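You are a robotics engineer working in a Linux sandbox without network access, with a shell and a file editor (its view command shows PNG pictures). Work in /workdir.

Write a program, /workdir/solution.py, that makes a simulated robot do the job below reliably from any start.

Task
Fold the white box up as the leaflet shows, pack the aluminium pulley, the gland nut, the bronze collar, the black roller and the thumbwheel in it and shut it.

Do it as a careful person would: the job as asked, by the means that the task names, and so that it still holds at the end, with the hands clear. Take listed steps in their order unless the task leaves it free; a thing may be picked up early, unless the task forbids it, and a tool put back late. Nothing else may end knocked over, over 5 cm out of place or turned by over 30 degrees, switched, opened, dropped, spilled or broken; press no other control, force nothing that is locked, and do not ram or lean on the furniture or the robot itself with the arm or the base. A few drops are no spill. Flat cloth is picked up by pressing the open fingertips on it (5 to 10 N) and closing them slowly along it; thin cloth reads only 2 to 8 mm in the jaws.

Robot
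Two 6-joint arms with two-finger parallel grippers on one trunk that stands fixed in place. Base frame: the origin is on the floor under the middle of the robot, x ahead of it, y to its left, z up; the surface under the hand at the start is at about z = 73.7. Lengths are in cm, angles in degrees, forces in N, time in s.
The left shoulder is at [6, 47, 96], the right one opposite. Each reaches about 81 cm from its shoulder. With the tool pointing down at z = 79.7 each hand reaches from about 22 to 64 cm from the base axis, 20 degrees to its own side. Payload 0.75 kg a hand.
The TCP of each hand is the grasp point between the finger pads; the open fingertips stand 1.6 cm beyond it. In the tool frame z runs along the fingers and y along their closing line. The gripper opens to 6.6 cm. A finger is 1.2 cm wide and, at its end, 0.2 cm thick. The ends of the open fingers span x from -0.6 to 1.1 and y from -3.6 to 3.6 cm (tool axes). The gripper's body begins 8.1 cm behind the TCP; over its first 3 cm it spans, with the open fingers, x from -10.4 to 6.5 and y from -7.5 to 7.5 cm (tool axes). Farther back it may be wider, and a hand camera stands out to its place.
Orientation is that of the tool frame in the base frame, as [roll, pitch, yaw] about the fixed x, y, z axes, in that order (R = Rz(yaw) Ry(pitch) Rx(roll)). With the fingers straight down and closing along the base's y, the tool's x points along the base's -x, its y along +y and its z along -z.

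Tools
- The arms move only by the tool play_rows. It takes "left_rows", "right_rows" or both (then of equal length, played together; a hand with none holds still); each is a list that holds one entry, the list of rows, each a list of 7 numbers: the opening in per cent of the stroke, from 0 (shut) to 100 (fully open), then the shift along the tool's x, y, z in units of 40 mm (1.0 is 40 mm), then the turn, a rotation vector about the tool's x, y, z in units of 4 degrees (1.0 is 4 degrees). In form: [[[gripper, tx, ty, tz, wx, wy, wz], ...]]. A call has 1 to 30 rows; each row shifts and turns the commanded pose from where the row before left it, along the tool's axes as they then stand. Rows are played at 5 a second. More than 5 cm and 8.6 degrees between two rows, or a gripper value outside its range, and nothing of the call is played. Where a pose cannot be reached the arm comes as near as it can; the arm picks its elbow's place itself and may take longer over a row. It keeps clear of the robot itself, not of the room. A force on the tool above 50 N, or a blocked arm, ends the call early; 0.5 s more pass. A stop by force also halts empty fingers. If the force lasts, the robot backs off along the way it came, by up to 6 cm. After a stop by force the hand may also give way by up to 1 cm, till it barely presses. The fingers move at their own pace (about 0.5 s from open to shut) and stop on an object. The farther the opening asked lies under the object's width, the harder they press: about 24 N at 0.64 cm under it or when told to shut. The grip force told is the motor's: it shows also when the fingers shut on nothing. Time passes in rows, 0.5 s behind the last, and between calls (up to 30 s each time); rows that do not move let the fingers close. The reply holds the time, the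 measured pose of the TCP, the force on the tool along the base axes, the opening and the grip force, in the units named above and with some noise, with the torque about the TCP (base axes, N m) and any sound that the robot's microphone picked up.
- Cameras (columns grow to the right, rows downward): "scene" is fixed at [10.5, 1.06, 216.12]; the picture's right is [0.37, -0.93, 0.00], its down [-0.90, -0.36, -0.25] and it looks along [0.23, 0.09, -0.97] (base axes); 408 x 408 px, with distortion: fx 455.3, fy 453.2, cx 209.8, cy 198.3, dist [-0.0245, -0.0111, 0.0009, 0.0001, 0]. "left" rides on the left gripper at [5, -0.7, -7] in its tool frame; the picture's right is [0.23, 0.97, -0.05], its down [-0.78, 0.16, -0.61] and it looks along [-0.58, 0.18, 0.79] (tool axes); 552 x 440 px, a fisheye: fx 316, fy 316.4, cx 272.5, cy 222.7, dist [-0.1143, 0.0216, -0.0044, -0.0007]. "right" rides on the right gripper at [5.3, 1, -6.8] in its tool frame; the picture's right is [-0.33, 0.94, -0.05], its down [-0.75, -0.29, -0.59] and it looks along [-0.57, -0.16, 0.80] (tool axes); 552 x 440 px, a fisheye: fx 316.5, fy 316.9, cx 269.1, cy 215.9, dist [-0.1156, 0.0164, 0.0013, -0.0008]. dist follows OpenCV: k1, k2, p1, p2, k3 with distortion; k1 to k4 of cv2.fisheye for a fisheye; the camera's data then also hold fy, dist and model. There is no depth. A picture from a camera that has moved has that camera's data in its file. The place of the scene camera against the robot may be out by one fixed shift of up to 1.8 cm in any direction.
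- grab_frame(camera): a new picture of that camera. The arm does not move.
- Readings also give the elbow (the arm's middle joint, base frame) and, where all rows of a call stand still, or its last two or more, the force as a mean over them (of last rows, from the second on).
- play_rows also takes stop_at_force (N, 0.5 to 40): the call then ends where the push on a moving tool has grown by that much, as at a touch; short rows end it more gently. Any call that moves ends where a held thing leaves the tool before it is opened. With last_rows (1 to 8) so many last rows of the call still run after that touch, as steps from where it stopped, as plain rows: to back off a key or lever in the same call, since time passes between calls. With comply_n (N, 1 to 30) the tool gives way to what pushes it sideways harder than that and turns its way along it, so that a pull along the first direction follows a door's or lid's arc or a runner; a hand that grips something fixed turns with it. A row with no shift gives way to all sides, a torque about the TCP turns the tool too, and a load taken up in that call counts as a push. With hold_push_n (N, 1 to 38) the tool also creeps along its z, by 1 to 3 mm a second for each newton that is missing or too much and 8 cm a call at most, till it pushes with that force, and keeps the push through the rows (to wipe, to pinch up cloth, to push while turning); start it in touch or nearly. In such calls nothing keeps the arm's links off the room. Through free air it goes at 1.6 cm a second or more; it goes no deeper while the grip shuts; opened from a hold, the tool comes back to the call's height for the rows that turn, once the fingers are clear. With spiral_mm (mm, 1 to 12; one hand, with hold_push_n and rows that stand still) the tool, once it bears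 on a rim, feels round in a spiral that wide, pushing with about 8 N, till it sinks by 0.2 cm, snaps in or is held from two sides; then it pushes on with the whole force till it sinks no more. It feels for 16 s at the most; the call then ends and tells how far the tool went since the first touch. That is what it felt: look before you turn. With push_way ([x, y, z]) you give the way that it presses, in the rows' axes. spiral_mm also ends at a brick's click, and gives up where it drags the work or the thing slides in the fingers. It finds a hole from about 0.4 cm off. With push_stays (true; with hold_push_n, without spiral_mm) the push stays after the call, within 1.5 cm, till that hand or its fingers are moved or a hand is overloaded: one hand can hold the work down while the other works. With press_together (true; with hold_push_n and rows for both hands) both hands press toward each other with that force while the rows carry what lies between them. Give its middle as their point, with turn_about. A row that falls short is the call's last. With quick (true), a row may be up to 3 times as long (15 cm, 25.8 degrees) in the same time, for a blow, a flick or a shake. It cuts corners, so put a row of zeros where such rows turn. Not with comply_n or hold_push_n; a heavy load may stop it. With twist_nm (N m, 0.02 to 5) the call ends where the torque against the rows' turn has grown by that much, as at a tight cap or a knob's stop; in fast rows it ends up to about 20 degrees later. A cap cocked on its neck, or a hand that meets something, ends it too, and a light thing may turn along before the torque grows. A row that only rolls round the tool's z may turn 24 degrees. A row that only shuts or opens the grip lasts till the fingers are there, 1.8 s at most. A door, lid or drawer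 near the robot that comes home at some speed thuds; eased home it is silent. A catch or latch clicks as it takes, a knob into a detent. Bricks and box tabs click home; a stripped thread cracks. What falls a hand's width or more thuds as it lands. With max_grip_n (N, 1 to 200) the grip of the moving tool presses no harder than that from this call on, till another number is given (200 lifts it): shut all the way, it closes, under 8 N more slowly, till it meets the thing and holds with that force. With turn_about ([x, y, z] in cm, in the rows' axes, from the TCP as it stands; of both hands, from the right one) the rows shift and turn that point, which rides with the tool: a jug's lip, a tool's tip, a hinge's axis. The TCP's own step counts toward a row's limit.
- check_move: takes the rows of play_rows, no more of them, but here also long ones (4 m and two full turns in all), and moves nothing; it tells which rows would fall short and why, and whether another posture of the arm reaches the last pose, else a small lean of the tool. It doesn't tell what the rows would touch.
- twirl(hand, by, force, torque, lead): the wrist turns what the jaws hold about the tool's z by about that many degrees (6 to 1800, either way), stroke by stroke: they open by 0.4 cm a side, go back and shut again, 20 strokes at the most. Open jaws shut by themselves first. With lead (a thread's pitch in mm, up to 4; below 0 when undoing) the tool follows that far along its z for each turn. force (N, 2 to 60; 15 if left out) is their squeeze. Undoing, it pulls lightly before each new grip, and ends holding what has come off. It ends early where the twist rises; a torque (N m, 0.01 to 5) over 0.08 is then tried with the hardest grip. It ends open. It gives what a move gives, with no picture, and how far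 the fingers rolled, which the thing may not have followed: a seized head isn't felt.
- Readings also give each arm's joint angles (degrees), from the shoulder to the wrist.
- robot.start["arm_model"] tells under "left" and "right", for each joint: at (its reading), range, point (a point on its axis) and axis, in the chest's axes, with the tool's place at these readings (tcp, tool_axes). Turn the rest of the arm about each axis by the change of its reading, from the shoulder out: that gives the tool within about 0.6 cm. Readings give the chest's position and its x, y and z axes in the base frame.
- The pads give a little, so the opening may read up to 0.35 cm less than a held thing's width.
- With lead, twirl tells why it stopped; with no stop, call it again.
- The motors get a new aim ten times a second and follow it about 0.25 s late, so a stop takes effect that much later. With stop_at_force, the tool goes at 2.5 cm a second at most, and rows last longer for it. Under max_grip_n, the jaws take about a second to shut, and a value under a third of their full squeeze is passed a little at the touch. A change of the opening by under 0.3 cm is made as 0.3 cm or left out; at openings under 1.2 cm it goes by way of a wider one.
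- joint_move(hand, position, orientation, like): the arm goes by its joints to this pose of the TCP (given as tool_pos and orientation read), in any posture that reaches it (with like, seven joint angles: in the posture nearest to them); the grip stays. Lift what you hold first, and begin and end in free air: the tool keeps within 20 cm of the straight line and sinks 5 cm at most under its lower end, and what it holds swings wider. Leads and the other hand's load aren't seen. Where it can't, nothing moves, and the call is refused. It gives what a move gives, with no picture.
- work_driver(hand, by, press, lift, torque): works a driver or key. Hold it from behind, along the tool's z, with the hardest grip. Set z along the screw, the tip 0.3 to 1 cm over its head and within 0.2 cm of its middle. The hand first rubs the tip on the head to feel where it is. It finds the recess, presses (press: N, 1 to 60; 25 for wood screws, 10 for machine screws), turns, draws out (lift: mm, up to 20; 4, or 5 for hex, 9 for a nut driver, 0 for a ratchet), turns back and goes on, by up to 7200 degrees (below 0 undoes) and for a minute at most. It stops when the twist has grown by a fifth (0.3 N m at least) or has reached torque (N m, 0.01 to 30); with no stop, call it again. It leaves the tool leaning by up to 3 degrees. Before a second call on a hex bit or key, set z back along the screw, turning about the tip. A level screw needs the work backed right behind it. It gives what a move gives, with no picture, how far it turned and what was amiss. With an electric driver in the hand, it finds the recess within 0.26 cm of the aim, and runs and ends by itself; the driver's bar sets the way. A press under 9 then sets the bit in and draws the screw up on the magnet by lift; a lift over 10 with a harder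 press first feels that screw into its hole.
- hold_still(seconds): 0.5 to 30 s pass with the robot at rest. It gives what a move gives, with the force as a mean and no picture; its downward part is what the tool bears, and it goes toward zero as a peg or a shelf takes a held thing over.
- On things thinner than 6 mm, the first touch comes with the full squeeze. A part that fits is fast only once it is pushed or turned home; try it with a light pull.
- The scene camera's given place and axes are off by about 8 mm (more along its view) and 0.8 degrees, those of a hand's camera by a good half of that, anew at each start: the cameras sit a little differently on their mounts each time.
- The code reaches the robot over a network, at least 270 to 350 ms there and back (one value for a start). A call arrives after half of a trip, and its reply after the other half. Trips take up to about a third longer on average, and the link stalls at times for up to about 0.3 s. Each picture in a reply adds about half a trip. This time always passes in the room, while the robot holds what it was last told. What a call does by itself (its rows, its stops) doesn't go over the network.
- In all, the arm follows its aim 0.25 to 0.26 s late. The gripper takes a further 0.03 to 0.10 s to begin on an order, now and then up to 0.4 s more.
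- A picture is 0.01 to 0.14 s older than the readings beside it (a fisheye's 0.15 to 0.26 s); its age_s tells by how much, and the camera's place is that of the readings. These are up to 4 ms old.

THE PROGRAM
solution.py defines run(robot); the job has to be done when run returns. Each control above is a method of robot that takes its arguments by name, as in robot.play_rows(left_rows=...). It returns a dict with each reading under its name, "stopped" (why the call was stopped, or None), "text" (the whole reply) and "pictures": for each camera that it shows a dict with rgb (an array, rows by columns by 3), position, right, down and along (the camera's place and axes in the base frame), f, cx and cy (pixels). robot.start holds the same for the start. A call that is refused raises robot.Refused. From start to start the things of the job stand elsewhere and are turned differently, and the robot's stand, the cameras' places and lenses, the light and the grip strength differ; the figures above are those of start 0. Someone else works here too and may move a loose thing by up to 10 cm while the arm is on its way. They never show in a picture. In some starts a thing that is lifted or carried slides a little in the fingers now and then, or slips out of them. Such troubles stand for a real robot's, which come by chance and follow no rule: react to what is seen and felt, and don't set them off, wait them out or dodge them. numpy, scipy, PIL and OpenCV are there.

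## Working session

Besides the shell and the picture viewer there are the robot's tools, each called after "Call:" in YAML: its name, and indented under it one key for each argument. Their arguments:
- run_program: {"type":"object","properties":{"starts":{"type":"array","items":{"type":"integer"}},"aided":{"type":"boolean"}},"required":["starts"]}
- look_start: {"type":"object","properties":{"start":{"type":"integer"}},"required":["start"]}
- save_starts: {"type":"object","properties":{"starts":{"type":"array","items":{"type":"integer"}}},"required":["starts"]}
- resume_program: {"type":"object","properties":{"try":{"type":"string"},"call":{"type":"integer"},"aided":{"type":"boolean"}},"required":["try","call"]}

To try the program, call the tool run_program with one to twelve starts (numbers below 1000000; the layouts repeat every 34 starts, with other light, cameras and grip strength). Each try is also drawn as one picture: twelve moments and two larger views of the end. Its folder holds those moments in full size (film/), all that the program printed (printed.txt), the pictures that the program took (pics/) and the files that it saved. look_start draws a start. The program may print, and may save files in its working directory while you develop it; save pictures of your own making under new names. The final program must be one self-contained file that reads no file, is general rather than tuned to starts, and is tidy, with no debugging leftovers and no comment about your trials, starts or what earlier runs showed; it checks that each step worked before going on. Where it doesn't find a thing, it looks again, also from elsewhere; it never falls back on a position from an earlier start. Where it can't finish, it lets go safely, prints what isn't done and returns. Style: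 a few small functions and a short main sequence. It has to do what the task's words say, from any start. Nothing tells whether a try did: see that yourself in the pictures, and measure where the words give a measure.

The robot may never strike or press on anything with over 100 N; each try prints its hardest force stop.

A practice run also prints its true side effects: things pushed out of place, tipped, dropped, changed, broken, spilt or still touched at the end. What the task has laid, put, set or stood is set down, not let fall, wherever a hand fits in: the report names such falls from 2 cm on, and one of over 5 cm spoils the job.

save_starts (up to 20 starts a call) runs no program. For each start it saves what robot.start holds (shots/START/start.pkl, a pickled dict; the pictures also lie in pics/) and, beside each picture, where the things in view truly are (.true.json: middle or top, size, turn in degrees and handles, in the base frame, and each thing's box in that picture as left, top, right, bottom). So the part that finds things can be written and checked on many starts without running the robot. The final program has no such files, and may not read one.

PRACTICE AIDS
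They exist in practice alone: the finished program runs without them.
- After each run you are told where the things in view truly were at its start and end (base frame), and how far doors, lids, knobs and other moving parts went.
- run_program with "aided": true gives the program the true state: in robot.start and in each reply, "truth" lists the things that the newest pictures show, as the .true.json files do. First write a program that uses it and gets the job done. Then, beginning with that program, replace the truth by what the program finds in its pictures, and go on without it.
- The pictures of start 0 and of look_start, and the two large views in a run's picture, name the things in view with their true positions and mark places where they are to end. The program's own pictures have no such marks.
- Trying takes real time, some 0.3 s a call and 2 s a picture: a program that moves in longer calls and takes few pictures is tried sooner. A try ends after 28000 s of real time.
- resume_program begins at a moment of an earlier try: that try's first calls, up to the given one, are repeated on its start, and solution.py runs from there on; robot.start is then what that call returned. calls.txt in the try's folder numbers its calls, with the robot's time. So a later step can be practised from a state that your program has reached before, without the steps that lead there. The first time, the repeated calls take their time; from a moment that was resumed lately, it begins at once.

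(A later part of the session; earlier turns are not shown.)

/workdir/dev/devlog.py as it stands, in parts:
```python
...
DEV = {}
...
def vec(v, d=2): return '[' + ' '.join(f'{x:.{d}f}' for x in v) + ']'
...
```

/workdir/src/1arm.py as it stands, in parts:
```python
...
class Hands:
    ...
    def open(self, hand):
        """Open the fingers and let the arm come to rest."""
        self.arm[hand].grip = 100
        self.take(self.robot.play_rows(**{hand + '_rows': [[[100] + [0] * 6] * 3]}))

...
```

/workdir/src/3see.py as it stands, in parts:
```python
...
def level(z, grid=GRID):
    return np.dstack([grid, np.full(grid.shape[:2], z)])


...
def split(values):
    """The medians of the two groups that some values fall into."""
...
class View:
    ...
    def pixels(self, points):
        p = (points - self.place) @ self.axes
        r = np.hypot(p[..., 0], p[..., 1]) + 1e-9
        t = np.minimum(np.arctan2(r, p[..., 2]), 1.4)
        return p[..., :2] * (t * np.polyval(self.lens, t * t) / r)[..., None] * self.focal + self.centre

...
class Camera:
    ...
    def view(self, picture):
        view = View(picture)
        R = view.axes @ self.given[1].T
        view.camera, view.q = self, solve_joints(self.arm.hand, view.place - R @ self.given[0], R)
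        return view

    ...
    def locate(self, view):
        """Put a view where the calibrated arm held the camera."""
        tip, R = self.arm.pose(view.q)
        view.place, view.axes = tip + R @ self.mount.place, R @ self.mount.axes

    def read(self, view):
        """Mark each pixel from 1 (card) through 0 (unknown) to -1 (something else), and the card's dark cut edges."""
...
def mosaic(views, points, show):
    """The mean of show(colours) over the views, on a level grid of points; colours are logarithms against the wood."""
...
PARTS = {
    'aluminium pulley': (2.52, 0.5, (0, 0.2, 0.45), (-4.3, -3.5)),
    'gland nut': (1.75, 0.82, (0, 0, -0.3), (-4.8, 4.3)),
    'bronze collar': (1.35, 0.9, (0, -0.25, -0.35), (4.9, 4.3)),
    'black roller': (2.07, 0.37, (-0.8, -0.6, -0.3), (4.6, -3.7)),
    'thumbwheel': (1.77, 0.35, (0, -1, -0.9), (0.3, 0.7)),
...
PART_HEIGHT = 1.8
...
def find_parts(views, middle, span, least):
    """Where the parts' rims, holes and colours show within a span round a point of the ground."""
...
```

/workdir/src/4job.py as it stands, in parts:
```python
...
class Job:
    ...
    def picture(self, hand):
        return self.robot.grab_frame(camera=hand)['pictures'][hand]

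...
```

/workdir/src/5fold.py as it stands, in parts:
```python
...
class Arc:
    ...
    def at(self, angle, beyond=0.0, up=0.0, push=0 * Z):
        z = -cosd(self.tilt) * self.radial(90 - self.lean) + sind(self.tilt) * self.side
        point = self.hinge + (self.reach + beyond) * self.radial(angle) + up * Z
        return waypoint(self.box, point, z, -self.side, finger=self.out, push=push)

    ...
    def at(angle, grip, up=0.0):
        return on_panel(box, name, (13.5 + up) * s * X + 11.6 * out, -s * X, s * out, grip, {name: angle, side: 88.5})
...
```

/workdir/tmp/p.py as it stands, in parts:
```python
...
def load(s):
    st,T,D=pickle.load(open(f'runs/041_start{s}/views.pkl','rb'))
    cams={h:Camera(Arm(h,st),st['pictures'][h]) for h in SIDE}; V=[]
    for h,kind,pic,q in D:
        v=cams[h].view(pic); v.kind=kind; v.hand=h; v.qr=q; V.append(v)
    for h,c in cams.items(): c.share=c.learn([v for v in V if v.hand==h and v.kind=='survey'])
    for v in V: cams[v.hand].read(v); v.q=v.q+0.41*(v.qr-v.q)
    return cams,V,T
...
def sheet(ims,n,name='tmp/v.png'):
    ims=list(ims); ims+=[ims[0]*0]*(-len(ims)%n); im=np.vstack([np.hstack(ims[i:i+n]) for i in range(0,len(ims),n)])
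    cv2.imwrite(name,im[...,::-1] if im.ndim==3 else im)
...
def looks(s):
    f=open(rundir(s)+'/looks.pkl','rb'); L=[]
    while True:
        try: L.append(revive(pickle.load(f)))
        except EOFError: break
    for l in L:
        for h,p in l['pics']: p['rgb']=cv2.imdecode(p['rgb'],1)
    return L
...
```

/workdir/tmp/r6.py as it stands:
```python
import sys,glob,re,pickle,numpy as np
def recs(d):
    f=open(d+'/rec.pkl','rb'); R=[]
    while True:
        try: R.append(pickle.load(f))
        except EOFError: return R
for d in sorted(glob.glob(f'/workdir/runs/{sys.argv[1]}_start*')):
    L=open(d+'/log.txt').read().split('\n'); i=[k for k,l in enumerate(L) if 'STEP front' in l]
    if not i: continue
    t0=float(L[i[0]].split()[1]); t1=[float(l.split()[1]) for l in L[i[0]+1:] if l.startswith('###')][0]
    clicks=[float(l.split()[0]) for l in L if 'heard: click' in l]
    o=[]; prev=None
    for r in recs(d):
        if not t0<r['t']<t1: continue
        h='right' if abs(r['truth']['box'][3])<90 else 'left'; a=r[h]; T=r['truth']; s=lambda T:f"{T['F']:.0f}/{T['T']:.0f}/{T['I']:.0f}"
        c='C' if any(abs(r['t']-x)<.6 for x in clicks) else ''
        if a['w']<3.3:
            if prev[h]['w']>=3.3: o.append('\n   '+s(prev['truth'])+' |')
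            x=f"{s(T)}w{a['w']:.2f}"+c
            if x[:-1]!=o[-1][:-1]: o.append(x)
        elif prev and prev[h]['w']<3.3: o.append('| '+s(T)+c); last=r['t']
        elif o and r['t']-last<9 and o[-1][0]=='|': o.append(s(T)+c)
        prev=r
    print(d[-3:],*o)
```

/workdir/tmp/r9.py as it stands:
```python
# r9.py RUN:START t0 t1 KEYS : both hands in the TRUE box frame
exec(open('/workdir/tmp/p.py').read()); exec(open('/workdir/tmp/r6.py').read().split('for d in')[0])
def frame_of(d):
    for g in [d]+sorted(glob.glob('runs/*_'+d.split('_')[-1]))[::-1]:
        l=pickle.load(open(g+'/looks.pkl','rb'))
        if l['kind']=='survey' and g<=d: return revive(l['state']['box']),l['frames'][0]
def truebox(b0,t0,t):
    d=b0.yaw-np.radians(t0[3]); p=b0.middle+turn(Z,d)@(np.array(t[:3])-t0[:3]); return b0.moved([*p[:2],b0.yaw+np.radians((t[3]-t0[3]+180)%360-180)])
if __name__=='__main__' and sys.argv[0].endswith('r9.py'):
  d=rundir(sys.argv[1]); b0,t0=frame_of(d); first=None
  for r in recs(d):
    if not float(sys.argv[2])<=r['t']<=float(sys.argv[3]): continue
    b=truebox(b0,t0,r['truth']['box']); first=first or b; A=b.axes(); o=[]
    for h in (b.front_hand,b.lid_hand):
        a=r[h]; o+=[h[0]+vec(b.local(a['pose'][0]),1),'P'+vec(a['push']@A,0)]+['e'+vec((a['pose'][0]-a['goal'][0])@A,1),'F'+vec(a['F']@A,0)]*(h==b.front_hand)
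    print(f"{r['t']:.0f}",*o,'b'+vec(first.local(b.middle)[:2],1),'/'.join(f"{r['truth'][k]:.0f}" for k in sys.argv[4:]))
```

```bash
cd /workdir && cat dev/devlog.py dev/wrap.py; ls runs/066_start146; ls runs/066_start146/pics | grep png | awk '{print NR-1": "$0}' | sed -n 76,132p | tr '\n' ' '
```

```text
import pickle
np.set_printoptions(precision=2, suppress=True, linewidth=220)
SHORT = {'left side': 'Ls', 'right side': 'Rs', 'left front ear': 'Lfe', 'right front ear': 'Rfe', 'left back ear': 'Lbe', 'right back ear': 'Rbe', 'front wall': 'F', 'wall top': 'T', 'inner wall': 'I', 'back wall': 'B', 'lid': 'Lid', 'left lid wing': 'Lw', 'right lid wing': 'Rw', 'lid flap': 'Fl'}
TRUTH = {}
NCALL = [0]
def log(*a):
    with open('log.txt', 'a') as f: print(*a, file=f)
DEV = {}
PIV = {'Ls': (-10.15, 0), 'Rs': (10.15, 0), 'F': (0, -8.15), 'B': (0, 8.15)}
def truth(reply):
    P, yaws, b = [], [], None
    for t in reply.get('truth') or []:
        n = t['name']
        if n == 'white box': b = t; P.append((0, 0, *t['centre'][:2])); yaws.append(t['yaw'])
        elif n[10:] in SHORT:
            k = SHORT[n[10:]]; TRUTH[k] = t['now']
            if k in PIV: P.append((*PIV[k], *t['pivot'][:2]))
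            if k == 'Lid' and abs(TRUTH.get('B', 0)) < 2: P.append((0, 13.26, *t['pivot'][:2]))
            if k == 'Fl' and abs(TRUTH.get('B', 0)) + abs(TRUTH.get('Lid', 0)) < 2: P.append((0, 28.58, *t['pivot'][:2]))
        elif 'white' not in n: DEV[n] = t
    if b:
        P = np.array(P); u = (P[:, 0] + 1j * P[:, 1]) * np.exp(1j * np.radians(b['yaw'])); v = P[:, 2] + 1j * P[:, 3]
        d = np.angle(np.sum(np.conj(u - u.mean()) * (v - v.mean())) + 33); c = v.mean() - u.mean() * np.exp(1j * d)
        TRUTH['box'] = (round(float(c.real), 1), round(float(c.imag), 1), b['centre'][2], round(float(b['yaw'] + np.degrees(d)), 1), b['tilt'])
    return ' '.join(f'{k}={v}' if k == 'box' else f'{k}={round(v)}' for k, v in TRUTH.items() )
LAST = ['']
ORIGIN = np.zeros(3)
def vec(v, d=2): return '[' + ' '.join(f'{x:.{d}f}' for x in v) + ']'
def dev_reply(H, r):
    DEV['H'] = H
    extra = [l[:130] for l in r['text'].split('\n') if not l.startswith(('left_', 'right_', 'chest', 'time_s', 'left joints', 'right joints'))]
    extra += [f'{k}={r[k]}' for k in r if k not in ('text','truth','stopped','pictures','time_s','arm_model') and not k.startswith(('left', 'right', 'chest'))]
    extra = [e for e in extra if e.strip() and 'stops so far' not in e]
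    t = truth(r); parts = []
    for h, a in H.arm.items():
        p = a.pose()[0]
        if np.linalg.norm(p - getattr(a, 'shown', 0)) > 0.15:
            parts.append(f"{h[0]}{vec((p-DEV['box'].middle)@DEV['box'].axes() if 'box' in DEV else p,1)} e{vec(p-a.goal[0])} F{vec(a.force,0)} w{a.width:.1f}"); a.shown = p; a.shown_goal = a.goal
    if not DEV.get('quiet') or extra or r['stopped']: log(f"{r['time_s']:.0f}", *parts, ' '.join(w for w in t.replace(', ', ',').split() if w not in LAST[0].replace(', ', ',').split()), r['stopped'] or '', *extra); LAST[0] = t
    with open('rec.pkl', 'ab') as f:
        pickle.dump(dict(t=r['time_s'], truth=dict(TRUTH), **{h: dict(q=a.q, cmd=a.command, aim=a.aim, lean=a.lean.copy(), push=a.push, pose=a.pose(), goal=a.goal, F=a.force, M=r[h + '_wrist_torque'], w=a.width, gf=r[h + '_grip_force']) for h, a in H.arm.items()}), f)
def dev_way(hand, to, ways, cost):
    if cost(ways[0]) >= 6 and DEV.get('dry'):
        c = [cost(w) for w in ways]; log('   way', hand, vec(DEV['H'].arm[hand].goal[0], 0), vec(to['tip'], 0), f'{c[0]:.0f} -> #{np.argmin(c)} {min(c):.0f}')

import sys, time, traceback
def clock(): return f"{DEV['H'].reply['time_s']:.0f}" if 'H' in DEV else '0'
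def true_names(box):
    a, b = ('near', 'far') if box.way > 0 else ('far', 'near')
    return {n.replace('lid wing', 'wing').replace('lid flap', 'flap').replace('left', a).replace('right', b): k for n, k in SHORT.items()}
def mine(p, yaw=0):
    t, m = DEV['frames']; d = m[2] - np.radians(t[3])
    return np.r_[m[:2] + turn(Z, d)[:2, :2] @ (np.array(p[:2]) - t[:2]), np.radians(yaw) + d]
def compare(job):
    b = DEV['box'] = job.box; o = 'box' + vec(b.place() * [1, 1, 57.3], 1)
    if 'frames' in DEV:
        e = b.place() - mine(TRUTH['box'], TRUTH['box'][3]); e[2] = (np.degrees(e[2]) + 180) % 360 - 180
        o += ' err' + vec(e, 1)
    return o + ' ' + ' '.join(f"{k}={b.fold[n]:.0f}" + (f"/{TRUTH[k]:.0f}" if k in TRUTH else '') for n, k in true_names(b).items()
                              if abs(b.fold[n] - TRUTH.get(k, b.fold[n])) > 7 or n in DEV.get('panels', ()) or n in ('back wall', 'lid') and b.fold[n])
def wrap(owner, name, before=None, after=None):
    f = owner[name] if isinstance(owner, dict) else getattr(owner, name)
    def g(*a, **k):
        if before: before(*a, **k)
        t = time.process_time(); r = f(*a, **k); DEV['cpu'] = f'cpu{time.process_time() - t:.1f}'
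        if after: after(r, *a, **k)
        return r
    if isinstance(owner, dict): owner[name] = g
    else: setattr(owner, name, g)
def dev_picture(self, hand):
    r = self.robot.grab_frame(camera=hand); truth(r); DEV['pic'] = DEV.get('pic', 0) + 1
    DEV.setdefault('pics', []).append((hand, r['pictures'][hand]))
    return r['pictures'][hand]
Job.picture = dev_picture
def save(kind, job, **more):
    if DEV.get('dry'): return
    state = {k: v for k, v in job.__dict__.items() if k not in ('robot', 'hands', 'camera')}
    pics = [(h, dict(p, rgb=cv2.imencode('.png', p['rgb'])[1])) for h, p in DEV.pop('pics', [])]
    with open('looks.pkl', 'ab') as f:
        pickle.dump(plain(dict(kind=kind, t=clock(), state=state, pics=pics, truth=dict(TRUTH), things={n: DEV[n] for n in PARTS if n in DEV}, frames=DEV.get('frames'), **more)), f)
def plain(o):
    if isinstance(o, dict): return {k: plain(v) for k, v in o.items()}
    if isinstance(o, (list, tuple)): return type(o)(plain(v) for v in o)
    if type(o).__name__ in ('Box', 'Leaflet', 'Area', 'Camera', 'Arm', 'View'): return {'__class__': type(o).__name__, **plain({k: v for k, v in o.__dict__.items() if not (type(o).__name__ == 'View' and np.ndim(v) > 1 and len(v) > 9)})}
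    return o
def after_survey(r, job, *a):
    if 'box' in TRUTH:
        truth(job.robot.grab_frame(camera='scene')); DEV['frames'] = TRUTH['box'], job.box.place()
    log('##', clock(), 'survey', compare(job), TRUTH.get('box'), f'z {job.box.middle[2]:.2f} rms {np.median(np.abs(DEV.get("miss", [[0]])[0])):.2f}', 'leaf', vec(job.leaflet.foot, 0), DEV['cpu'], *[part(job, n) for n in job.parts])
    save('survey', job, camera=job.camera)
def part(job, n):
    return n.split()[-1] + vec(job.parts[n][:2], 0) + ('e' + vec(job.parts[n][:2] - mine(DEV[n]['centre'])[:2], 1) if 'frames' in DEV and n in DEV else '')
def before_look(job, *a, **k): DEV['before'] = job.box.moved(job.box.place()); DEV['quiet'] = 1
def after_look(kind):
    def f(r, job, *a, **k):
        DEV['quiet'] = DEV.get('dry'); log('##', clock(), kind, f"p{DEV.get('pic')}", compare(job), DEV['cpu'], DEV.pop('note', '')); save(kind, job, before=DEV['before'], args=a)
    return f
def after_part(r, job, n, *a):
    log('##', clock(), 'part', part(job, n) if n in job.parts else n, DEV['cpu'], DEV.pop('note', '')); save('part', job, name=n)
def before_step(job, attempt, step, *a):
    DEV['panels'] = [n for n in step.result if 'ear' not in n or 'ear' in step.name]
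    if not attempt: log('###', clock(), 'STEP', step.name)
G = globals()
wrap(Job, 'survey', lambda job, *a: DEV.update(quiet=1), after_survey)
wrap(Job, 'look', before_look, after_look('look'))
wrap(Job, 'glance', before_look, after_look('glance'))
wrap(Job, 'find_part', None, after_part)
wrap(G, 'fold', before_step)
wrap(G, 'pack', lambda job, attempt, name: attempt or log('###', clock(), 'STEP', name.split()[-1].upper()))
wrap(G, 'slide_box', lambda job, place: log('##', clock(), 'slide', vec(place * [1, 1, 57.3], 1), f"room {DEV['room'].min():.1f}"))
wrap(G, 'move_part', lambda job, hand, name, path: log('##', clock(), 'move', name, hand, vec(path[0]['tip'], 0), vec(path[-1]['tip'], 0), f"tilt {np.degrees(np.arccos(-path[0]['R'][2, 2])):.0f}"))
real_run = run
def run(robot):
    truth(robot.start)
    try: real_run(robot)
    except Exception: log('## CRASH', traceback.format_exc()); print(traceback.format_exc()[-600:])
    log('###', clock(), 'END')
calls.txt
film
film.png
log.txt
looks.pkl
pics
printed.txt
rec.pkl
solution.py
75: 526_right.png 76: 530_left.png 77: 543_left.png 78: 547_right.png 79: 551_right.png 80: 563_left.png 81: 568_right.png 82: 572_left.png 83: 575_left.png 84: 578_left.png 85: 581_left.png 86: 584_left.png 87: 587_left.png 88: 591_right.png 89: 594_right.png 90: 597_right.png 91: 600_right.png 92: 603_right.png 93: 607_left.png 94: 610_left.png 95: 614_left.png 96: 617_left.png 97: 620_left.png 98: 623_left.png 99: 627_right.png 100: 630_right.png 101: 633_right.png 102: 636_right.png 103: 639_right.png 104: 643_left.png 105: 646_left.png 106: 649_left.png 107: 652_left.png 108: 655_left.png 109: 658_left.png 110: 663_right.png 111: 666_right.png 112: 669_right.png 113: 672_right.png 114: 675_right.png 115: 679_left.png 116: 683_right.png 117: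 687_left.png 118: 690_left.png 119: 693_left.png 120: 696_left.png 121: 699_left.png 122: 702_left.png 123: 706_right.png 124: 709_right.png 125: 713_right.png 126: 716_right.png 127: 719_right.png 128: 723_left.png 129: 735_left.png 130: 739_right.png 131: 743_right.png 
```

```bash
cd /workdir && python -c "
import cv2,numpy as np
d='runs/066_start146/pics/'
ims=[cv2.imread(d+n) for n in ['572_left.png','607_left.png','643_left.png','723_left.png']]
cv2.imwrite('tmp/v.png',np.vstack([np.hstack(ims[:2]),np.hstack(ims[2:])]))
"; ls tmp/*.py | tr '\n' ' '; grep -l "find_parts" tmp/*.py
```

```text
tmp/L.py tmp/a1.py tmp/att.py tmp/blob.py tmp/d1.py tmp/e.py tmp/e1.py tmp/e2.py tmp/ed.py tmp/ends.py tmp/ends2.py tmp/fin.py tmp/g1.py tmp/g2.py tmp/g3.py tmp/geom.py tmp/id.py tmp/id2.py tmp/k.py tmp/lat.py tmp/p.py tmp/p1.py tmp/p2.py tmp/p3.py tmp/p4.py tmp/p5.py tmp/p6.py tmp/q1.py tmp/q2.py tmp/q3.py tmp/q4.py tmp/q5.py tmp/q6.py tmp/q7.py tmp/q8.py tmp/r1.py tmp/r10.py tmp/r11.py tmp/r12.py tmp/r13.py tmp/r2.py tmp/r3.py tmp/r4.py tmp/r5.py tmp/r6.py tmp/r7.py tmp/r8.py tmp/r9.py tmp/rec.py tmp/survey.py tmp/t.py tmp/t2.py tmp/t3.py tmp/t4.py tmp/t5.py tmp/t6.py tmp/t7.py tmp/top.py tmp/p.py
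tmp/p5.py
tmp/q8.py
```

View /workdir/tmp/v.png

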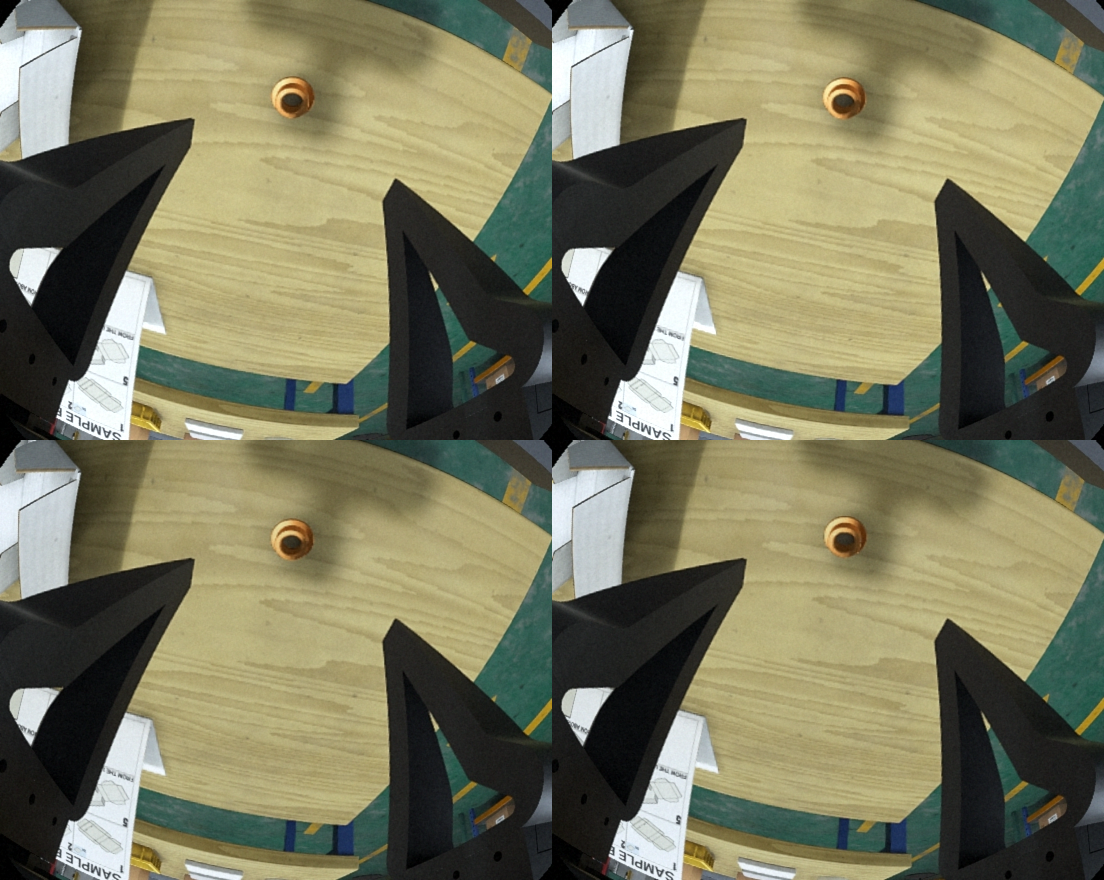

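```bash
cd /workdir && cat tmp/q8.py; cat tmp/L.py; cat tmp/p5.py
```

```text
exec(open('/workdir/tmp/r9.py').read())
ims=[]
for s in (112,113,114,115,116,117,118,119,120,123):
    L=looks(f'057:{s}'); cams=L[0]['camera']
    for c in cams.values(): c.clear=c.clear.astype(np.float32)
    i=max(i for i,l in enumerate(L) if l['kind']=='part'); l=L[i+1]; box=l['state']['box']
    V=[cams[h].read(cams[h].view(p)) for h,p in l['pics']]
    f=find_parts(V,box.middle,(10,9),0.1); sc=DEV['scores'][0]
    T={x.split('STEP')[1].strip():float(x.split()[1]) for x in open(rundir(f'057:{s}')+'/log.txt') if 'STEP' in x}
    B=max(r['truth']['B'] for r in recs(rundir(f'057:{s}')) if T['back wall']<r['t']<T['far wing'])
    print(s,f'B{B:.0f}',*[f"{n.split()[-1][:3]} {sc[k].max():.2f} "+(vec(box.local(f[n])[:2]-PARTS[n][3],1) if n in f else '-') for k,n in enumerate(PARTS)])
    if len(ims)<4: ims.append(np.vstack([p['rgb'][:300,100:450] for h,p in l['pics']]))
sheet(ims,4)
import numpy as np, cv2, pickle, time
from scipy.spatial.transform import Rotation as Rot
np.set_printoptions(precision=2, suppress=True, linewidth=200)
def unit(v):
    v=np.asarray(v,float); return v/np.linalg.norm(v)
def frame(z,x):
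    z=unit(z); x=np.asarray(x,float); x=unit(x-z*(x@z)); return np.column_stack([x,np.cross(z,x),z])
def pose(r,h): return np.array(r[h+'_tool_pos'],float),Rot.from_euler('xyz',r[h+'_orientation'],degrees=True).as_matrix()
DOWN=frame([0,0,-1],[-1,0,0])
class Bot:
    def __init__(s,robot):
        s.r=robot; s.last=robot.start
        s.cmd={h:pose(robot.start,h) for h in('left','right')}; s.g={'left':100,'right':100}
    def rows(s,h,p,R,n,g):
        p0,R0=s.cmd[h]; rv=Rot.from_matrix(R0.T@R).as_rotvec()/n; out=[]; Rc=R0
        for i in range(n):
            out.append([g,*(Rc.T@(p-p0)/n/4),*(np.degrees(rv)/4)]); Rc=Rc@Rot.from_rotvec(rv).as_matrix()
        s.cmd[h]=(p,R); s.g[h]=g
        return [[float(x) for x in r] for r in out]
    def go(s,h,p=None,R=None,g=None,step=3,**kw):
        p0,R0=s.cmd[h]; p=p0 if p is None else np.array(p,float); R=R0 if R is None else R; g=s.g[h] if g is None else g
        n=int(max(1,np.ceil(np.linalg.norm(p-p0)/step),np.ceil(np.degrees(Rot.from_matrix(R0.T@R).magnitude())/7)))
        s.last=s.r.play_rows(**{h+'_rows':[s.rows(h,p,R,n,g)]},**kw)
        pm,Rm=pose(s.last,h)
        print(h,'t',s.last['time_s'],'cmd',p,'err',pm-p,np.degrees(Rot.from_matrix(Rm@R.T).as_rotvec()),'F',s.last[h+'_ft_force'],'w',s.last[h+'_width'],s.last['stopped'],list(s.last.get('pictures',{})))
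        return s.last
SIGN = {'left': -1.0, 'right': 1.0}
def rx(a): c,s=np.cos(a),np.sin(a); return np.array([[1,0,0],[0,c,-s],[0,s,c]])
def ry(a): c,s=np.cos(a),np.sin(a); return np.array([[c,0,s],[0,1,0],[-s,0,c]])
def rz(a): c,s=np.cos(a),np.sin(a); return np.array([[c,-s,0],[s,c,0],[0,0,1]])
UP=np.array([5.955,0,30.0]); FORE=30.0; HAND=19.97
TOOL=np.array([[0,0,1.],[0,1,0],[-1,0,0]])
def shoulder(h): return np.array([6,-47*SIGN[h],96.0])
def fk(h,q):
    s=SIGN[h]
    R=rz(s*q[0])@ry(q[1]); p=shoulder(h)+R@UP
    R=R@ry(q[2]-np.pi/2); p=p+R[:,0]*FORE
    R=R@rx(s*q[3])@ry(q[4])@rx(s*q[5])
    return p+R[:,0]*HAND,R@TOOL
def ik(h,p,R):
    s=SIGN[h]; w=p-R[:,2]*HAND-shoulder(h); r=np.hypot(w[0],w[1]); d=np.hypot(r,w[2]); U=np.linalg.norm(UP); off=np.arctan2(UP[0],UP[2])
    if d>U+FORE-0.05: return None
    a=np.arccos((U*U+d*d-FORE**2)/(2*U*d)); e=np.pi-np.arccos((U*U+FORE**2-d*d)/(2*U*FORE))
    q=[s*np.arctan2(w[1],w[0]),np.arctan2(r,w[2])-a-off,e+off]
    M=(rz(s*q[0])@ry(q[1]+q[2]-np.pi/2)).T@R@TOOL.T
    q4=np.arctan2(M[1,0],-M[2,0]); q5=np.arccos(np.clip(M[0,0],-1,1)); q6=np.arctan2(M[0,1],M[0,2])
    return np.array(q+[s*q4,q5,s*q6])
def joints(r,h): return np.radians(np.delete(r[h+'_joint angles'],2))
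class Cam:
    """Pinhole or fisheye camera; R holds its right, down and along axes as columns."""
    def __init__(s,pic):
        s.rgb=pic['rgb']; s.p=np.array(pic['position'],float)
        u,_,vt=np.linalg.svd(np.column_stack([pic['right'],pic['down'],pic['along']])); s.R=u@vt
        s.f=np.array([pic['f'],pic.get('fy',pic['f'])]); s.c=np.array([pic['cx'],pic['cy']]); s.k=np.array(pic.get('dist',np.zeros(5)),float); s.fish=pic.get('model')=='fisheye'
    def pix(s,X):
        if s.fish:
            r=np.hypot(X[...,0],X[...,1])+1e-12; t=np.minimum(np.arctan2(r,X[...,2]),1.5); t2=t*t; k=s.k
            return X[...,:2]*(t*(1+t2*(k[0]+t2*(k[1]+t2*(k[2]+t2*k[3]))))/r)[...,None]*s.f+s.c
        z=np.maximum(X[...,2],1e-3); x=X[...,0]/z; y=X[...,1]/z; r2=np.minimum(x*x+y*y,1.5); k=s.k; g=1+r2*(k[0]+r2*(k[1]+r2*k[4]))
        return np.stack([x*g+2*k[2]*x*y+k[3]*(r2+2*x*x),y*g+k[2]*(r2+2*y*y)+2*k[3]*x*y],-1)*s.f+s.c
    def project(s,P): return s.pix((np.asarray(P,float)-s.p)@s.R)
    def dirs(s,uv):
        uv=np.asarray(uv,float).reshape(-1,1,2); K=np.array([[s.f[0],0,s.c[0]],[0,s.f[1],s.c[1]],[0,0,1]])
        xy=(cv2.fisheye.undistortPoints(uv,K,s.k[:4]) if s.fish else cv2.undistortPoints(uv,K,s.k))[:,0]
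        d=np.c_[xy,np.ones(len(xy))]; return d/np.linalg.norm(d,axis=1)[:,None]
    def hit(s,uv,z):
        d=s.dirs(uv)@s.R.T; return s.p+d*((z-s.p[2])/d[:,2])[:,None]
    def sample(s,P,img=None):
        uv=s.project(P).astype(np.float32); return cv2.remap(s.rgb if img is None else img,uv[...,0],uv[...,1],cv2.INTER_LINEAR)
from scipy.optimize import least_squares
HALF=[(0,-18.85),(4.0,-18.85),(4.1,-19.1),(7.3,-19.1),(7.4,-18.85),(9.7,-18.85),(9.95,-13.93),None,(10.35,-13.7),(14.1,-13.7),(15.1,-11.9),(15.1,-7.83),None,(15.27,-7.83),(15.27,7.83),None,(15.1,7.83),(15.1,11.8),(14.1,13.55),(10.35,13.55),None,(9.9,13.8),(11.5,14.6),(13,16.2),(14.1,18.3),(14.1,26.3),(9.7,27.8),None,(9.2,28.58),(8.2,32.8),(0,32.8)]
SLOT=[(3.85,-7.75),(3.85,-7.3),(7.55,-7.3),(7.55,-7.75),(3.85,-7.75)]
def outline(step=0.4):
    P=[];N=[];I=[];k=0
    for poly in (HALF,SLOT):
        for a,b in zip(poly,poly[1:]):
            if a is None or b is None: continue
            a=np.array(a);b=np.array(b);L=np.linalg.norm(b-a);d=(b-a)/L;k+=1
            if L<0.4: continue
            n=max(1,int(L/step))
            for t in (np.arange(n)+.5)/n:
                for sx in(1,-1):
                    p=a+(b-a)*t; P.append([p[0]*sx,p[1],0.15]); N.append([d[1]*sx,-d[0],0]); I.append((k,t,*a,*b))
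    return np.array(P),np.array(N),np.array(I)
def edge_matches(cam,P,N,reach):
    uv=cam.project(P); T=np.cross(N,[0,0,1]); t=cam.project(P+T*0.05)-uv; t/=np.linalg.norm(t,axis=1)[:,None]; n=np.c_[t[:,1],-t[:,0]]
    n*=np.sign(np.sum(n*(cam.project(P+N*0.05)-uv),1))[:,None]
    s=np.arange(-reach-4,reach+4.1,0.5); S=(uv[:,None]+n[:,None]*s[None,:,None]).astype(np.float32)
    img=cv2.GaussianBlur(cam.rgb.astype(np.float32),(0,0),0.7)
    C=cv2.remap(img,S[...,0],S[...,1],cv2.INTER_LINEAR,borderValue=(np.nan,)*3)
    B=C[...,2]; g=B[:,7:-9]-B[:,9:-7]
    ins=C[:,4:-12]; out=C[:,11:-5]
    chroma=lambda c:np.log((c[...,2]+3)/(c[...,0]*.5+c[...,1]*.5+3))
    ok=(chroma(ins)-chroma(out)>0.08)&(ins[...,2]>50)&(chroma(ins)>-0.3)
    g=np.nan_to_num(g); sc=g*ok/(np.nan_to_num(ins[...,2])+30); j=sc.argmax(1); i=np.arange(len(j)); jj=np.clip(j,1,g.shape[1]-2)
    a,b,c=g[i,jj-1],g[i,jj],g[i,jj+1]; good=(sc[i,j]>0.03)&(b>=a)&(b>=c)&(j==jj)&(((P-cam.p)@cam.R)[:,2]>1)
    off=s[8:-8][jj]+0.25*(a-c)/np.minimum(a-2*b+c,-1e-6)
    return good,uv+n*off[:,None],n
def fit_cam(cam,P,N,reaches=(30,20,12,6,3,3)):
    p0,R0=cam.p.copy(),cam.R.copy(); x=np.zeros(6)
    for reach in reaches:
        good,m,n=edge_matches(cam,P,N,reach); m=m[good];n=n[good];Q=P[good]
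        def res(x):
            cam.p=p0+x[:3]; cam.R=Rot.from_rotvec(x[3:]).as_matrix()@R0
            r=np.sum((cam.project(Q)-m)*n,1); c=reach/6
            return np.r_[np.sign(r)*np.sqrt(np.log1p((r/c)**2)),x[:3]/1.5,x[3:]/0.08]
        o=least_squares(res,x,x_scale=[1,1,1,.05,.05,.05]); x=o.x; res(x)
    r=np.sum((cam.project(Q)-m)*n,1)
    return x,(np.abs(r)<1).sum(),len(r),np.median(np.abs(r)),np.sqrt(np.diag(np.linalg.inv(o.jac.T@o.jac)))
exec(open('/workdir/tmp/p.py').read())
N=list(PARTS); conf=[];col=[];ims=[]
for s in STARTS:
    cams,V,T,box=loadcal(s); S=[v for v in V if v.kind=='survey']; t=time.time()
    f=find_parts(S,np.array([50,0,box.middle[2]-.15]),(32,62)); t=time.time()-t; sc,P,ring=DEV['scores']
    D=np.array([np.linalg.norm((P-truepos(T,box,n))[...,:2],axis=2) for n in N])
    tb=Table(S,box); r=cv2.minAreaRect(tb.hull)
    print(s,f'{t:.1f}',vec([np.linalg.norm((f.get(n,0)-truepos(T,box,n))[:2]) for n in N],1),vec([sc[k][D[k]<1].max() for k in range(5)]),vec([sc[k][D.min(0)>3].max() for k in range(5)]),vec(sorted(r[1]),0),vec(40-tb.inside([[40,0]]),1))
    conf.append([[sc[k][D[j]<2].max() for k in range(5)] for j in range(5)])
    col.append([DEV['col'][k][D[k]<1][sc[k][D[k]<1].argmax()] for k in range(5)])
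print(np.mean(conf,0)); C=np.array(col)@np.array([[1,-1,0],[0,1,-1],[1,0,0]]).T; print(np.c_[C.mean(0),C.std(0),C.min(0),C.max(0)])
```

```bash
cd /workdir && cat tmp/r9.py; cat > tmp/s1.py <<'E'
exec(open('/workdir/tmp/r9.py').read())
import glob
N=list(PARTS)
rows=[]
for d in sorted(glob.glob('/workdir/runs/06[346]_start*')):
    key=d.split('/')[-1].replace('_start',':')
    try: L=looks(key)
    except Exception as e: print(key,e); continue
    cams=L[0]['camera']
    for c in cams.values(): c.clear=c.clear.astype(np.float32)
    for l in L:
        if l['kind']!='part': continue
        h,p=l['pics'][-1]; n=l['name']; spot=l['state']['parts'][n]
        v=cams[h].read(cams[h].view(p))
        f=find_parts([v],spot,(12,12),0.1); sc,P,rd=DEV['scores']
        D=np.linalg.norm((P-spot)[...,:2],axis=2); k=N.index(n)
        Dall=np.min([np.linalg.norm((P-s)[...,:2],axis=2) for s in l['state']['parts'].values()],axis=0)
        rows.append((key,k,sc[k][D<0.5].max(),*[sc[j][D<3].max() for j in range(5)],sc[k][Dall>3].max()))
pickle.dump(rows,open('/workdir/tmp/rows.pkl','wb'))
for k in range(5):
    R=[r for r in rows if r[1]==k]; A=np.array([r[2:] for r in R])
    print(N[k],len(R),'own',np.percentile(A[:,0],[0,10,50,100]),'others max',A[:,1:6].max(0),'false',np.percentile(A[:,6],[50,90,100]))
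    for r in sorted(R,key=lambda r:r[2]-max(x for j,x in enumerate(r[3:8]) if j!=k))[:4]: print('   ',r[0],vec(r[2:]))
E
python tmp/s1.py
```

```text
# r9.py RUN:START t0 t1 KEYS : both hands in the TRUE box frame
exec(open('/workdir/tmp/p.py').read()); exec(open('/workdir/tmp/r6.py').read().split('for d in')[0])
def frame_of(d):
    for g in [d]+sorted(glob.glob('runs/*_'+d.split('_')[-1]))[::-1]:
        l=pickle.load(open(g+'/looks.pkl','rb'))
        if l['kind']=='survey' and g<=d: return revive(l['state']['box']),l['frames'][0]
def truebox(b0,t0,t):
    d=b0.yaw-np.radians(t0[3]); p=b0.middle+turn(Z,d)@(np.array(t[:3])-t0[:3]); return b0.moved([*p[:2],b0.yaw+np.radians((t[3]-t0[3]+180)%360-180)])
if __name__=='__main__' and sys.argv[0].endswith('r9.py'):
  d=rundir(sys.argv[1]); b0,t0=frame_of(d); first=None
  for r in recs(d):
    if not float(sys.argv[2])<=r['t']<=float(sys.argv[3]): continue
    b=truebox(b0,t0,r['truth']['box']); first=first or b; A=b.axes(); o=[]
    for h in (b.front_hand,b.lid_hand):
        a=r[h]; o+=[h[0]+vec(b.local(a['pose'][0]),1),'P'+vec(a['push']@A,0)]+['e'+vec((a['pose'][0]-a['goal'][0])@A,1),'F'+vec(a['F']@A,0)]*(h==b.front_hand)
    print(f"{r['t']:.0f}",*o,'b'+vec(first.local(b.middle)[:2],1),'/'.join(f"{r['truth'][k]:.0f}" for k in sys.argv[4:]))
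aluminium pulley 52 own [0.52 0.55 0.6  0.7 ] others max [0.7  0.18 0.2  0.17 0.11] false [0.1  0.13 0.16]
    064:164 [0.53 0.53 0.14 0.20 0.17 0.11 0.10]
    064:144 [0.52 0.52 0.16 0.15 0.15 0.11 0.11]
    063:135 [0.57 0.57 0.17 0.20 0.13 0.10 0.10]
    066:154 [0.55 0.55 0.15 0.18 0.13 0.10 0.12]
gland nut 55 own [0.44 0.48 0.5  0.55] others max [0.24 0.55 0.26 0.28 0.3 ] false [0.12 0.15 0.16]
    063:125 [0.45 0.16 0.45 0.21 0.27 0.25 0.13]
    066:156 [0.49 0.17 0.49 0.20 0.28 0.20 0.11]
    064:140 [0.49 0.23 0.49 0.20 0.28 0.21 0.13]
    064:164 [0.49 0.16 0.49 0.21 0.25 0.28 0.10]
bronze collar 57 own [0.34 0.43 0.47 0.55] others max [0.22 0.47 0.55 0.25 0.36] false [0.14 0.17 0.2 ]
    066:146 [0.43 0.12 0.43 0.43 0.19 0.32 0.15]
    063:127 [0.43 0.13 0.42 0.43 0.20 0.26 0.13]
    063:124 [0.47 0.14 0.45 0.47 0.18 0.36 0.19]
    063:125 [0.47 0.14 0.45 0.47 0.21 0.35 0.14]
black roller 60 own [0.43 0.46 0.5  0.65] others max [0.29 0.22 0.19 0.65 0.26] false [0.11 0.13 0.17]
    066:146 [0.48 0.29 0.19 0.16 0.48 0.21 0.11]
    064:139 [0.43 0.17 0.22 0.17 0.43 0.18 0.10]
    066:153 [0.47 0.25 0.15 0.16 0.47 0.20 0.16]
    066:156 [0.45 0.23 0.19 0.16 0.45 0.19 0.10]
thumbwheel 55 own [0.5  0.54 0.6  0.66] others max [0.15 0.21 0.24 0.28 0.66] false [0.08 0.11 0.12]
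    064:138 [0.60 0.15 0.21 0.21 0.28 0.60 0.09]
    066:150 [0.53 0.10 0.20 0.17 0.12 0.53 0.05]
    066:152 [0.51 0.12 0.16 0.18 0.17 0.51 0.07]
    063:129 [0.50 0.09 0.17 0.16 0.11 0.50 0.12]
```

```bash
cd /workdir; cat tmp/p.py | head -40; cat > tmp/s2.py <<'E'
exec(open('/workdir/tmp/r9.py').read())
import glob
from multiprocessing import Pool
cv2.setNumThreads(1)
N=list(PARTS)
def raw(views,middle,span):
    x, y = np.meshgrid(*[np.arange(-s - 3, s + 3, 0.15) for s in span])
    points = middle + level(PART_HEIGHT, np.dstack([x, y]))
    return mosaic(views, points, with_edges).astype(np.float32)
def one(d):
    key=d.split('/')[-1].replace('_start',':'); out=[]
    try: L=looks(key)
    except Exception as e: return out
    if L[0]['kind']!='survey': return out
    cams=L[0]['camera']
    for c in cams.values(): c.clear=c.clear.astype(np.float32)
    rd=lambda pics:[cams[h].read(cams[h].view(p)) for h,p in pics]
    V=rd(L[0]['pics'][2:12])
    for n,s in L[0]['state']['parts'].items(): out.append((key,'survey',N.index(n),raw(V,s,(3,3))))
    for i,l in enumerate(L):
        if l['kind']!='part': continue
        n=l['name']; out.append((key,'close',N.index(n),raw(rd(l['pics'][-1:]),l['state']['parts'][n],(3,3)))); last=i
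    if last+1<len(L) and L[last]['name']==N[-1] and 'black roller' in L[last]['state']['done']:
        l=L[last+1]; box=l['state']['box']; V=rd(l['pics'])
        for k,n in enumerate(N): out.append((key,'box',k,raw(V,box.at([*PARTS[n][3],0]),(3,3))))
    return out
def safe(d):
    try: return one(d)
    except Exception as e: print(d,repr(e)); return []
with Pool(4) as p: R=sum(p.map(safe,sorted(glob.glob('/workdir/runs/06[346]_start*')+glob.glob('/workdir/runs/057_start*'))),[])
pickle.dump(R,open('/workdir/tmp/patches.pkl','wb')); print(len(R))
E
time python tmp/s2.py
```

```text
import pickle,sys,time,glob,os
os.chdir('/workdir')
for f in sorted(glob.glob('src/[1-9]*.py'))+['dev/devlog.py']: exec(compile(open(f).read(),f,'exec'))
def log(*a): print(*a)
STARTS=[1,7,9,10,13,14,17,23,29,30,31,33]
def load(s):
    st,T,D=pickle.load(open(f'runs/041_start{s}/views.pkl','rb'))
    cams={h:Camera(Arm(h,st),st['pictures'][h]) for h in SIDE}; V=[]
    for h,kind,pic,q in D:
        v=cams[h].view(pic); v.kind=kind; v.hand=h; v.qr=q; V.append(v)
    for h,c in cams.items(): c.share=c.learn([v for v in V if v.hand==h and v.kind=='survey'])
    for v in V: cams[v.hand].read(v); v.q=v.q+0.41*(v.qr-v.q)
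    return cams,V,T
def grey(a,lo=-1,hi=1): return np.clip((a-lo)/(hi-lo)*255,0,255).astype(np.uint8)
def sheet(ims,n,name='tmp/v.png'):
    ims=list(ims); ims+=[ims[0]*0]*(-len(ims)%n); im=np.vstack([np.hstack(ims[i:i+n]) for i in range(0,len(ims),n)])
    cv2.imwrite(name,im[...,::-1] if im.ndim==3 else im)
def loadcal(s):
    cams,V,T=load(s); box,C=pickle.load(open(f'tmp/cal{s}.pkl','rb'))
    for c,e in zip(cams.values(),C.reshape(2,-1)): c.arm.adjust(e)
    for v in V: v.camera.locate(v)
    return cams,V,T,box
def truepos(T,box,n):
    b=T['white box']; return box.middle+turn(Z,box.yaw-np.radians(b['yaw']))@(np.array(T[n]['centre'])-b['centre'])

def fake(s):
    name=f'tmp/lay{s}.pkl'
    if not os.path.exists(name) and s>=100:
        run='054' if s<112 else '057' if s<124 else '063' if s<136 else None
        st=revive(pickle.load(open(rundir(f'{run}:{s}' if run else s)+'/looks.pkl','rb')))['state']
        pickle.dump({k:st[k] for k in ('box','leaflet','table','ground','parts')},open(name,'wb'))
    if not os.path.exists(name):
        cams,V,T,box=loadcal(s); S=[v for v in V if v.kind=='survey']; g=box.middle[2]-.15
        pickle.dump(dict(box=box,leaflet=Leaflet(S,box),table=find_table(S,box),ground=g,parts=find_parts(S,[48,0,g],(30,62),.2)),open(name,'wb'))
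    job=Job.__new__(Job); job.__dict__.update(pickle.load(open(name,'rb')))
    if hasattr(job.table,'hull'): job.table=Area(job.table.hull[:,0].astype(float))
    class R: start=pickle.load(open(f'shots/{s if s<100 else 1}/start.pkl','rb'))
    job.hands=Hands(R,job.free_air); job.camera={h:Camera(a,R.start['pictures'][h]) for h,a in job.hands.arm.items()}
    return job
LIM=[a+b for a in('w:','h:') for b in 'reach q1 q2 q3 q4 q5 q6 leaf stand'.split()]+['boxleaf','boxstand','tab','tab']
779
real	0m18.785s
user	0m34.165s
sys	0m2.395s
```

```bash
cd /workdir && cat > tmp/s3.py <<'E'
exec(open('/workdir/tmp/p.py').read())
R=pickle.load(open('/workdir/tmp/patches.pkl','rb')); N=list(PARTS)
offsets=np.add.outer(*np.outer([1j, 1], np.arange(-20, 21) * 0.15)) + 1e-9
def ring(radius):
    weight = np.exp(-((np.abs(offsets) - radius) / 0.12) ** 2); return weight / weight.sum()
def roundness(picture,radius):
    kernel = ring(radius) * offsets / offsets.conj()
    return np.maximum(cv2.filter2D(picture[..., 3], -1, kernel.real) + cv2.filter2D(picture[..., 4], -1, kernel.imag), 0)
x,y=np.meshgrid(*[np.arange(-6,6,.15)]*2); D=np.hypot(x,y)
def shape(p,o,h): return np.cbrt(roundness(p,o)**2*roundness(p,h))
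def col(p,o,h): return cv2.filter2D(p[...,:3],-1,ring((o+h)/2))
if __name__=='__main__' and sys.argv[0].endswith('s3.py'):
  for kind in ('close','survey','box'):
    for k,n in enumerate(N):
        o,h,c,_=PARTS[n]; C=[]
        for key,kd,kk,p in R:
            if kd==kind and kk==k:
                s=shape(p,o,h)*(D<(1 if kind=='box' else .4)); C.append(col(p,o,h).reshape(-1,3)[s.argmax()])
        M=np.array([[1,-1,0],[0,1,-1],[1/3,1/3,1/3]]).T; C=np.array(C)@M
        print(kind,n.split()[-1][:6],len(C),vec(c@M),*[vec(np.percentile(C[:,i],[0,10,50,90,100])) for i in range(3)])
E
python tmp/s3.py
```

```text
close pulley 69 [-0.20 -0.25 0.22] [-0.29 -0.23 -0.15 -0.09 -0.04] [-0.52 -0.43 -0.28 -0.20 -0.16] [-0.27 -0.01 0.25 0.54 0.65]
close nut 70 [0.00 0.30 -0.10] [-0.23 -0.09 0.04 0.13 0.19] [-0.16 0.11 0.36 0.52 0.62] [-0.61 -0.36 -0.19 0.15 0.43]
close collar 74 [0.25 0.10 -0.20] [-0.02 0.10 0.21 0.31 0.36] [-0.12 -0.03 0.13 0.27 0.34] [-0.64 -0.53 -0.24 0.12 0.33]
close roller 79 [-0.20 -0.30 -0.57] [-0.30 -0.28 -0.16 -0.10 -0.07] [-0.63 -0.47 -0.33 -0.23 -0.18] [-0.93 -0.82 -0.56 -0.32 -0.19]
close thumbw 72 [1.00 -0.10 -0.63] [0.85 0.93 1.09 1.34 1.42] [-0.80 -0.52 -0.25 0.15 0.24] [-1.05 -0.79 -0.57 -0.32 -0.16]
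survey pulley 48 [-0.20 -0.25 0.22] [-0.30 -0.23 -0.15 -0.08 -0.05] [-0.52 -0.44 -0.31 -0.19 -0.11] [-0.02 0.09 0.31 0.45 0.57]
survey nut 48 [0.00 0.30 -0.10] [-0.19 -0.08 0.03 0.10 0.14] [-0.06 0.07 0.27 0.42 0.59] [-0.52 -0.30 -0.09 0.16 0.40]
survey collar 48 [0.25 0.10 -0.20] [0.01 0.09 0.19 0.27 0.34] [-0.09 -0.06 0.10 0.23 0.27] [-0.45 -0.35 -0.20 -0.03 0.06]
survey roller 48 [-0.20 -0.30 -0.57] [-0.28 -0.22 -0.15 -0.10 -0.07] [-0.57 -0.45 -0.33 -0.23 -0.18] [-0.80 -0.67 -0.55 -0.42 -0.21]
survey thumbw 48 [1.00 -0.10 -0.63] [0.78 0.85 1.03 1.21 1.27] [-0.76 -0.46 -0.24 0.10 0.21] [-1.05 -0.89 -0.63 -0.37 -0.27]
box pulley 35 [-0.20 -0.25 0.22] [-0.35 -0.26 -0.17 -0.09 -0.05] [-0.52 -0.38 -0.30 -0.20 -0.14] [0.11 0.18 0.37 0.57 0.67]
box nut 35 [0.00 0.30 -0.10] [-0.25 -0.17 -0.09 0.04 0.13] [-0.33 -0.04 0.17 0.29 0.38] [-0.14 -0.02 0.21 0.43 0.54]
box collar 35 [0.25 0.10 -0.20] [0.01 0.04 0.13 0.24 0.28] [-0.27 -0.07 0.05 0.14 0.24] [-0.51 -0.45 -0.17 0.13 0.23]
box roller 35 [-0.20 -0.30 -0.57] [-0.28 -0.27 -0.17 -0.11 -0.07] [-0.48 -0.41 -0.32 -0.22 -0.18] [-0.73 -0.67 -0.52 -0.36 -0.25]
box thumbw 35 [1.00 -0.10 -0.63] [0.68 0.72 0.89 1.09 1.26] [-0.59 -0.47 -0.26 0.03 0.10] [-0.54 -0.47 -0.32 -0.11 -0.01]
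```

```bash
cd /workdir && cat > tmp/s4.py <<'E'
exec(open('/workdir/tmp/r9.py').read())
N=list(PARTS); W={}; ims={1:[],2:[]}
for d in sorted(glob.glob('/workdir/runs/06[346]_start*')+glob.glob('/workdir/runs/057_start*')):
    key=d.split('/')[-1].replace('_start',':'); L=looks(key); cams=L[0]['camera']; W[key]={}
    for h,c in cams.items():
        V=[c.view(p) for hh,p in L[0]['pics'][2:] if hh==h]
        lit = np.concatenate([np.dstack([v.rgb, v.tint])[v.light > 0.5 * c.bright][::7] for v in V])
        card=np.median(lit[np.abs(lit[:,3]-c.card)<.05,:3],axis=0); W[key][h]=(card,c.wood_rgb)
    for l in L:
        if l['kind']=='part' and N.index(l['name']) in ims:
            h,p=l['pics'][-1]; c=cams[h]; v=c.view(p); c.locate(v); u=v.pixels(l['state']['parts'][l['name']]+Z)
            ims[N.index(l['name'])].append(cv2.resize(cv2.getRectSubPix(p['rgb'],(56,56),tuple(map(float,u))),None,fx=1.5,fy=1.5,interpolation=cv2.INTER_CUBIC))
pickle.dump(W,open('tmp/white.pkl','wb'))
for k in list(W)[::4]: print(k,*[vec(x,0) for h in W[k] for x in W[k][h]])
sheet(ims[1][-56:]+ims[2][-56:],14)
E
python tmp/s4.py
```

```text
057:112 [245 243 218] [231 197 130] [180 170 181] [160 129 100]
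057:116 [189 186 190] [183 166 111] [191 199 177] [171 162 84]
057:120 [195 212 193] [149 143 100] [203 190 185] [139 116 87]
063:124 [208 207 200] [162 139 109] [197 182 194] [142 114 97]
063:128 [210 193 210] [201 143 116] [163 172 175] [148 120 89]
063:132 [245 225 220] [181 152 110] [231 230 214] [159 145 97]
064:136 [225 231 210] [181 165 103] [202 203 171] [155 141 77]
064:140 [242 235 225] [203 166 107] [218 204 203] [159 124 85]
064:144 [221 198 195] [210 157 114] [242 231 201] [221 169 110]
066:146 [203 212 217] [155 145 99] [197 196 192] [149 132 86]
066:150 [172 167 156] [180 128 92] [227 217 187] [220 154 103]
066:154 [194 193 178] [169 142 103] [211 197 187] [167 134 96]
```

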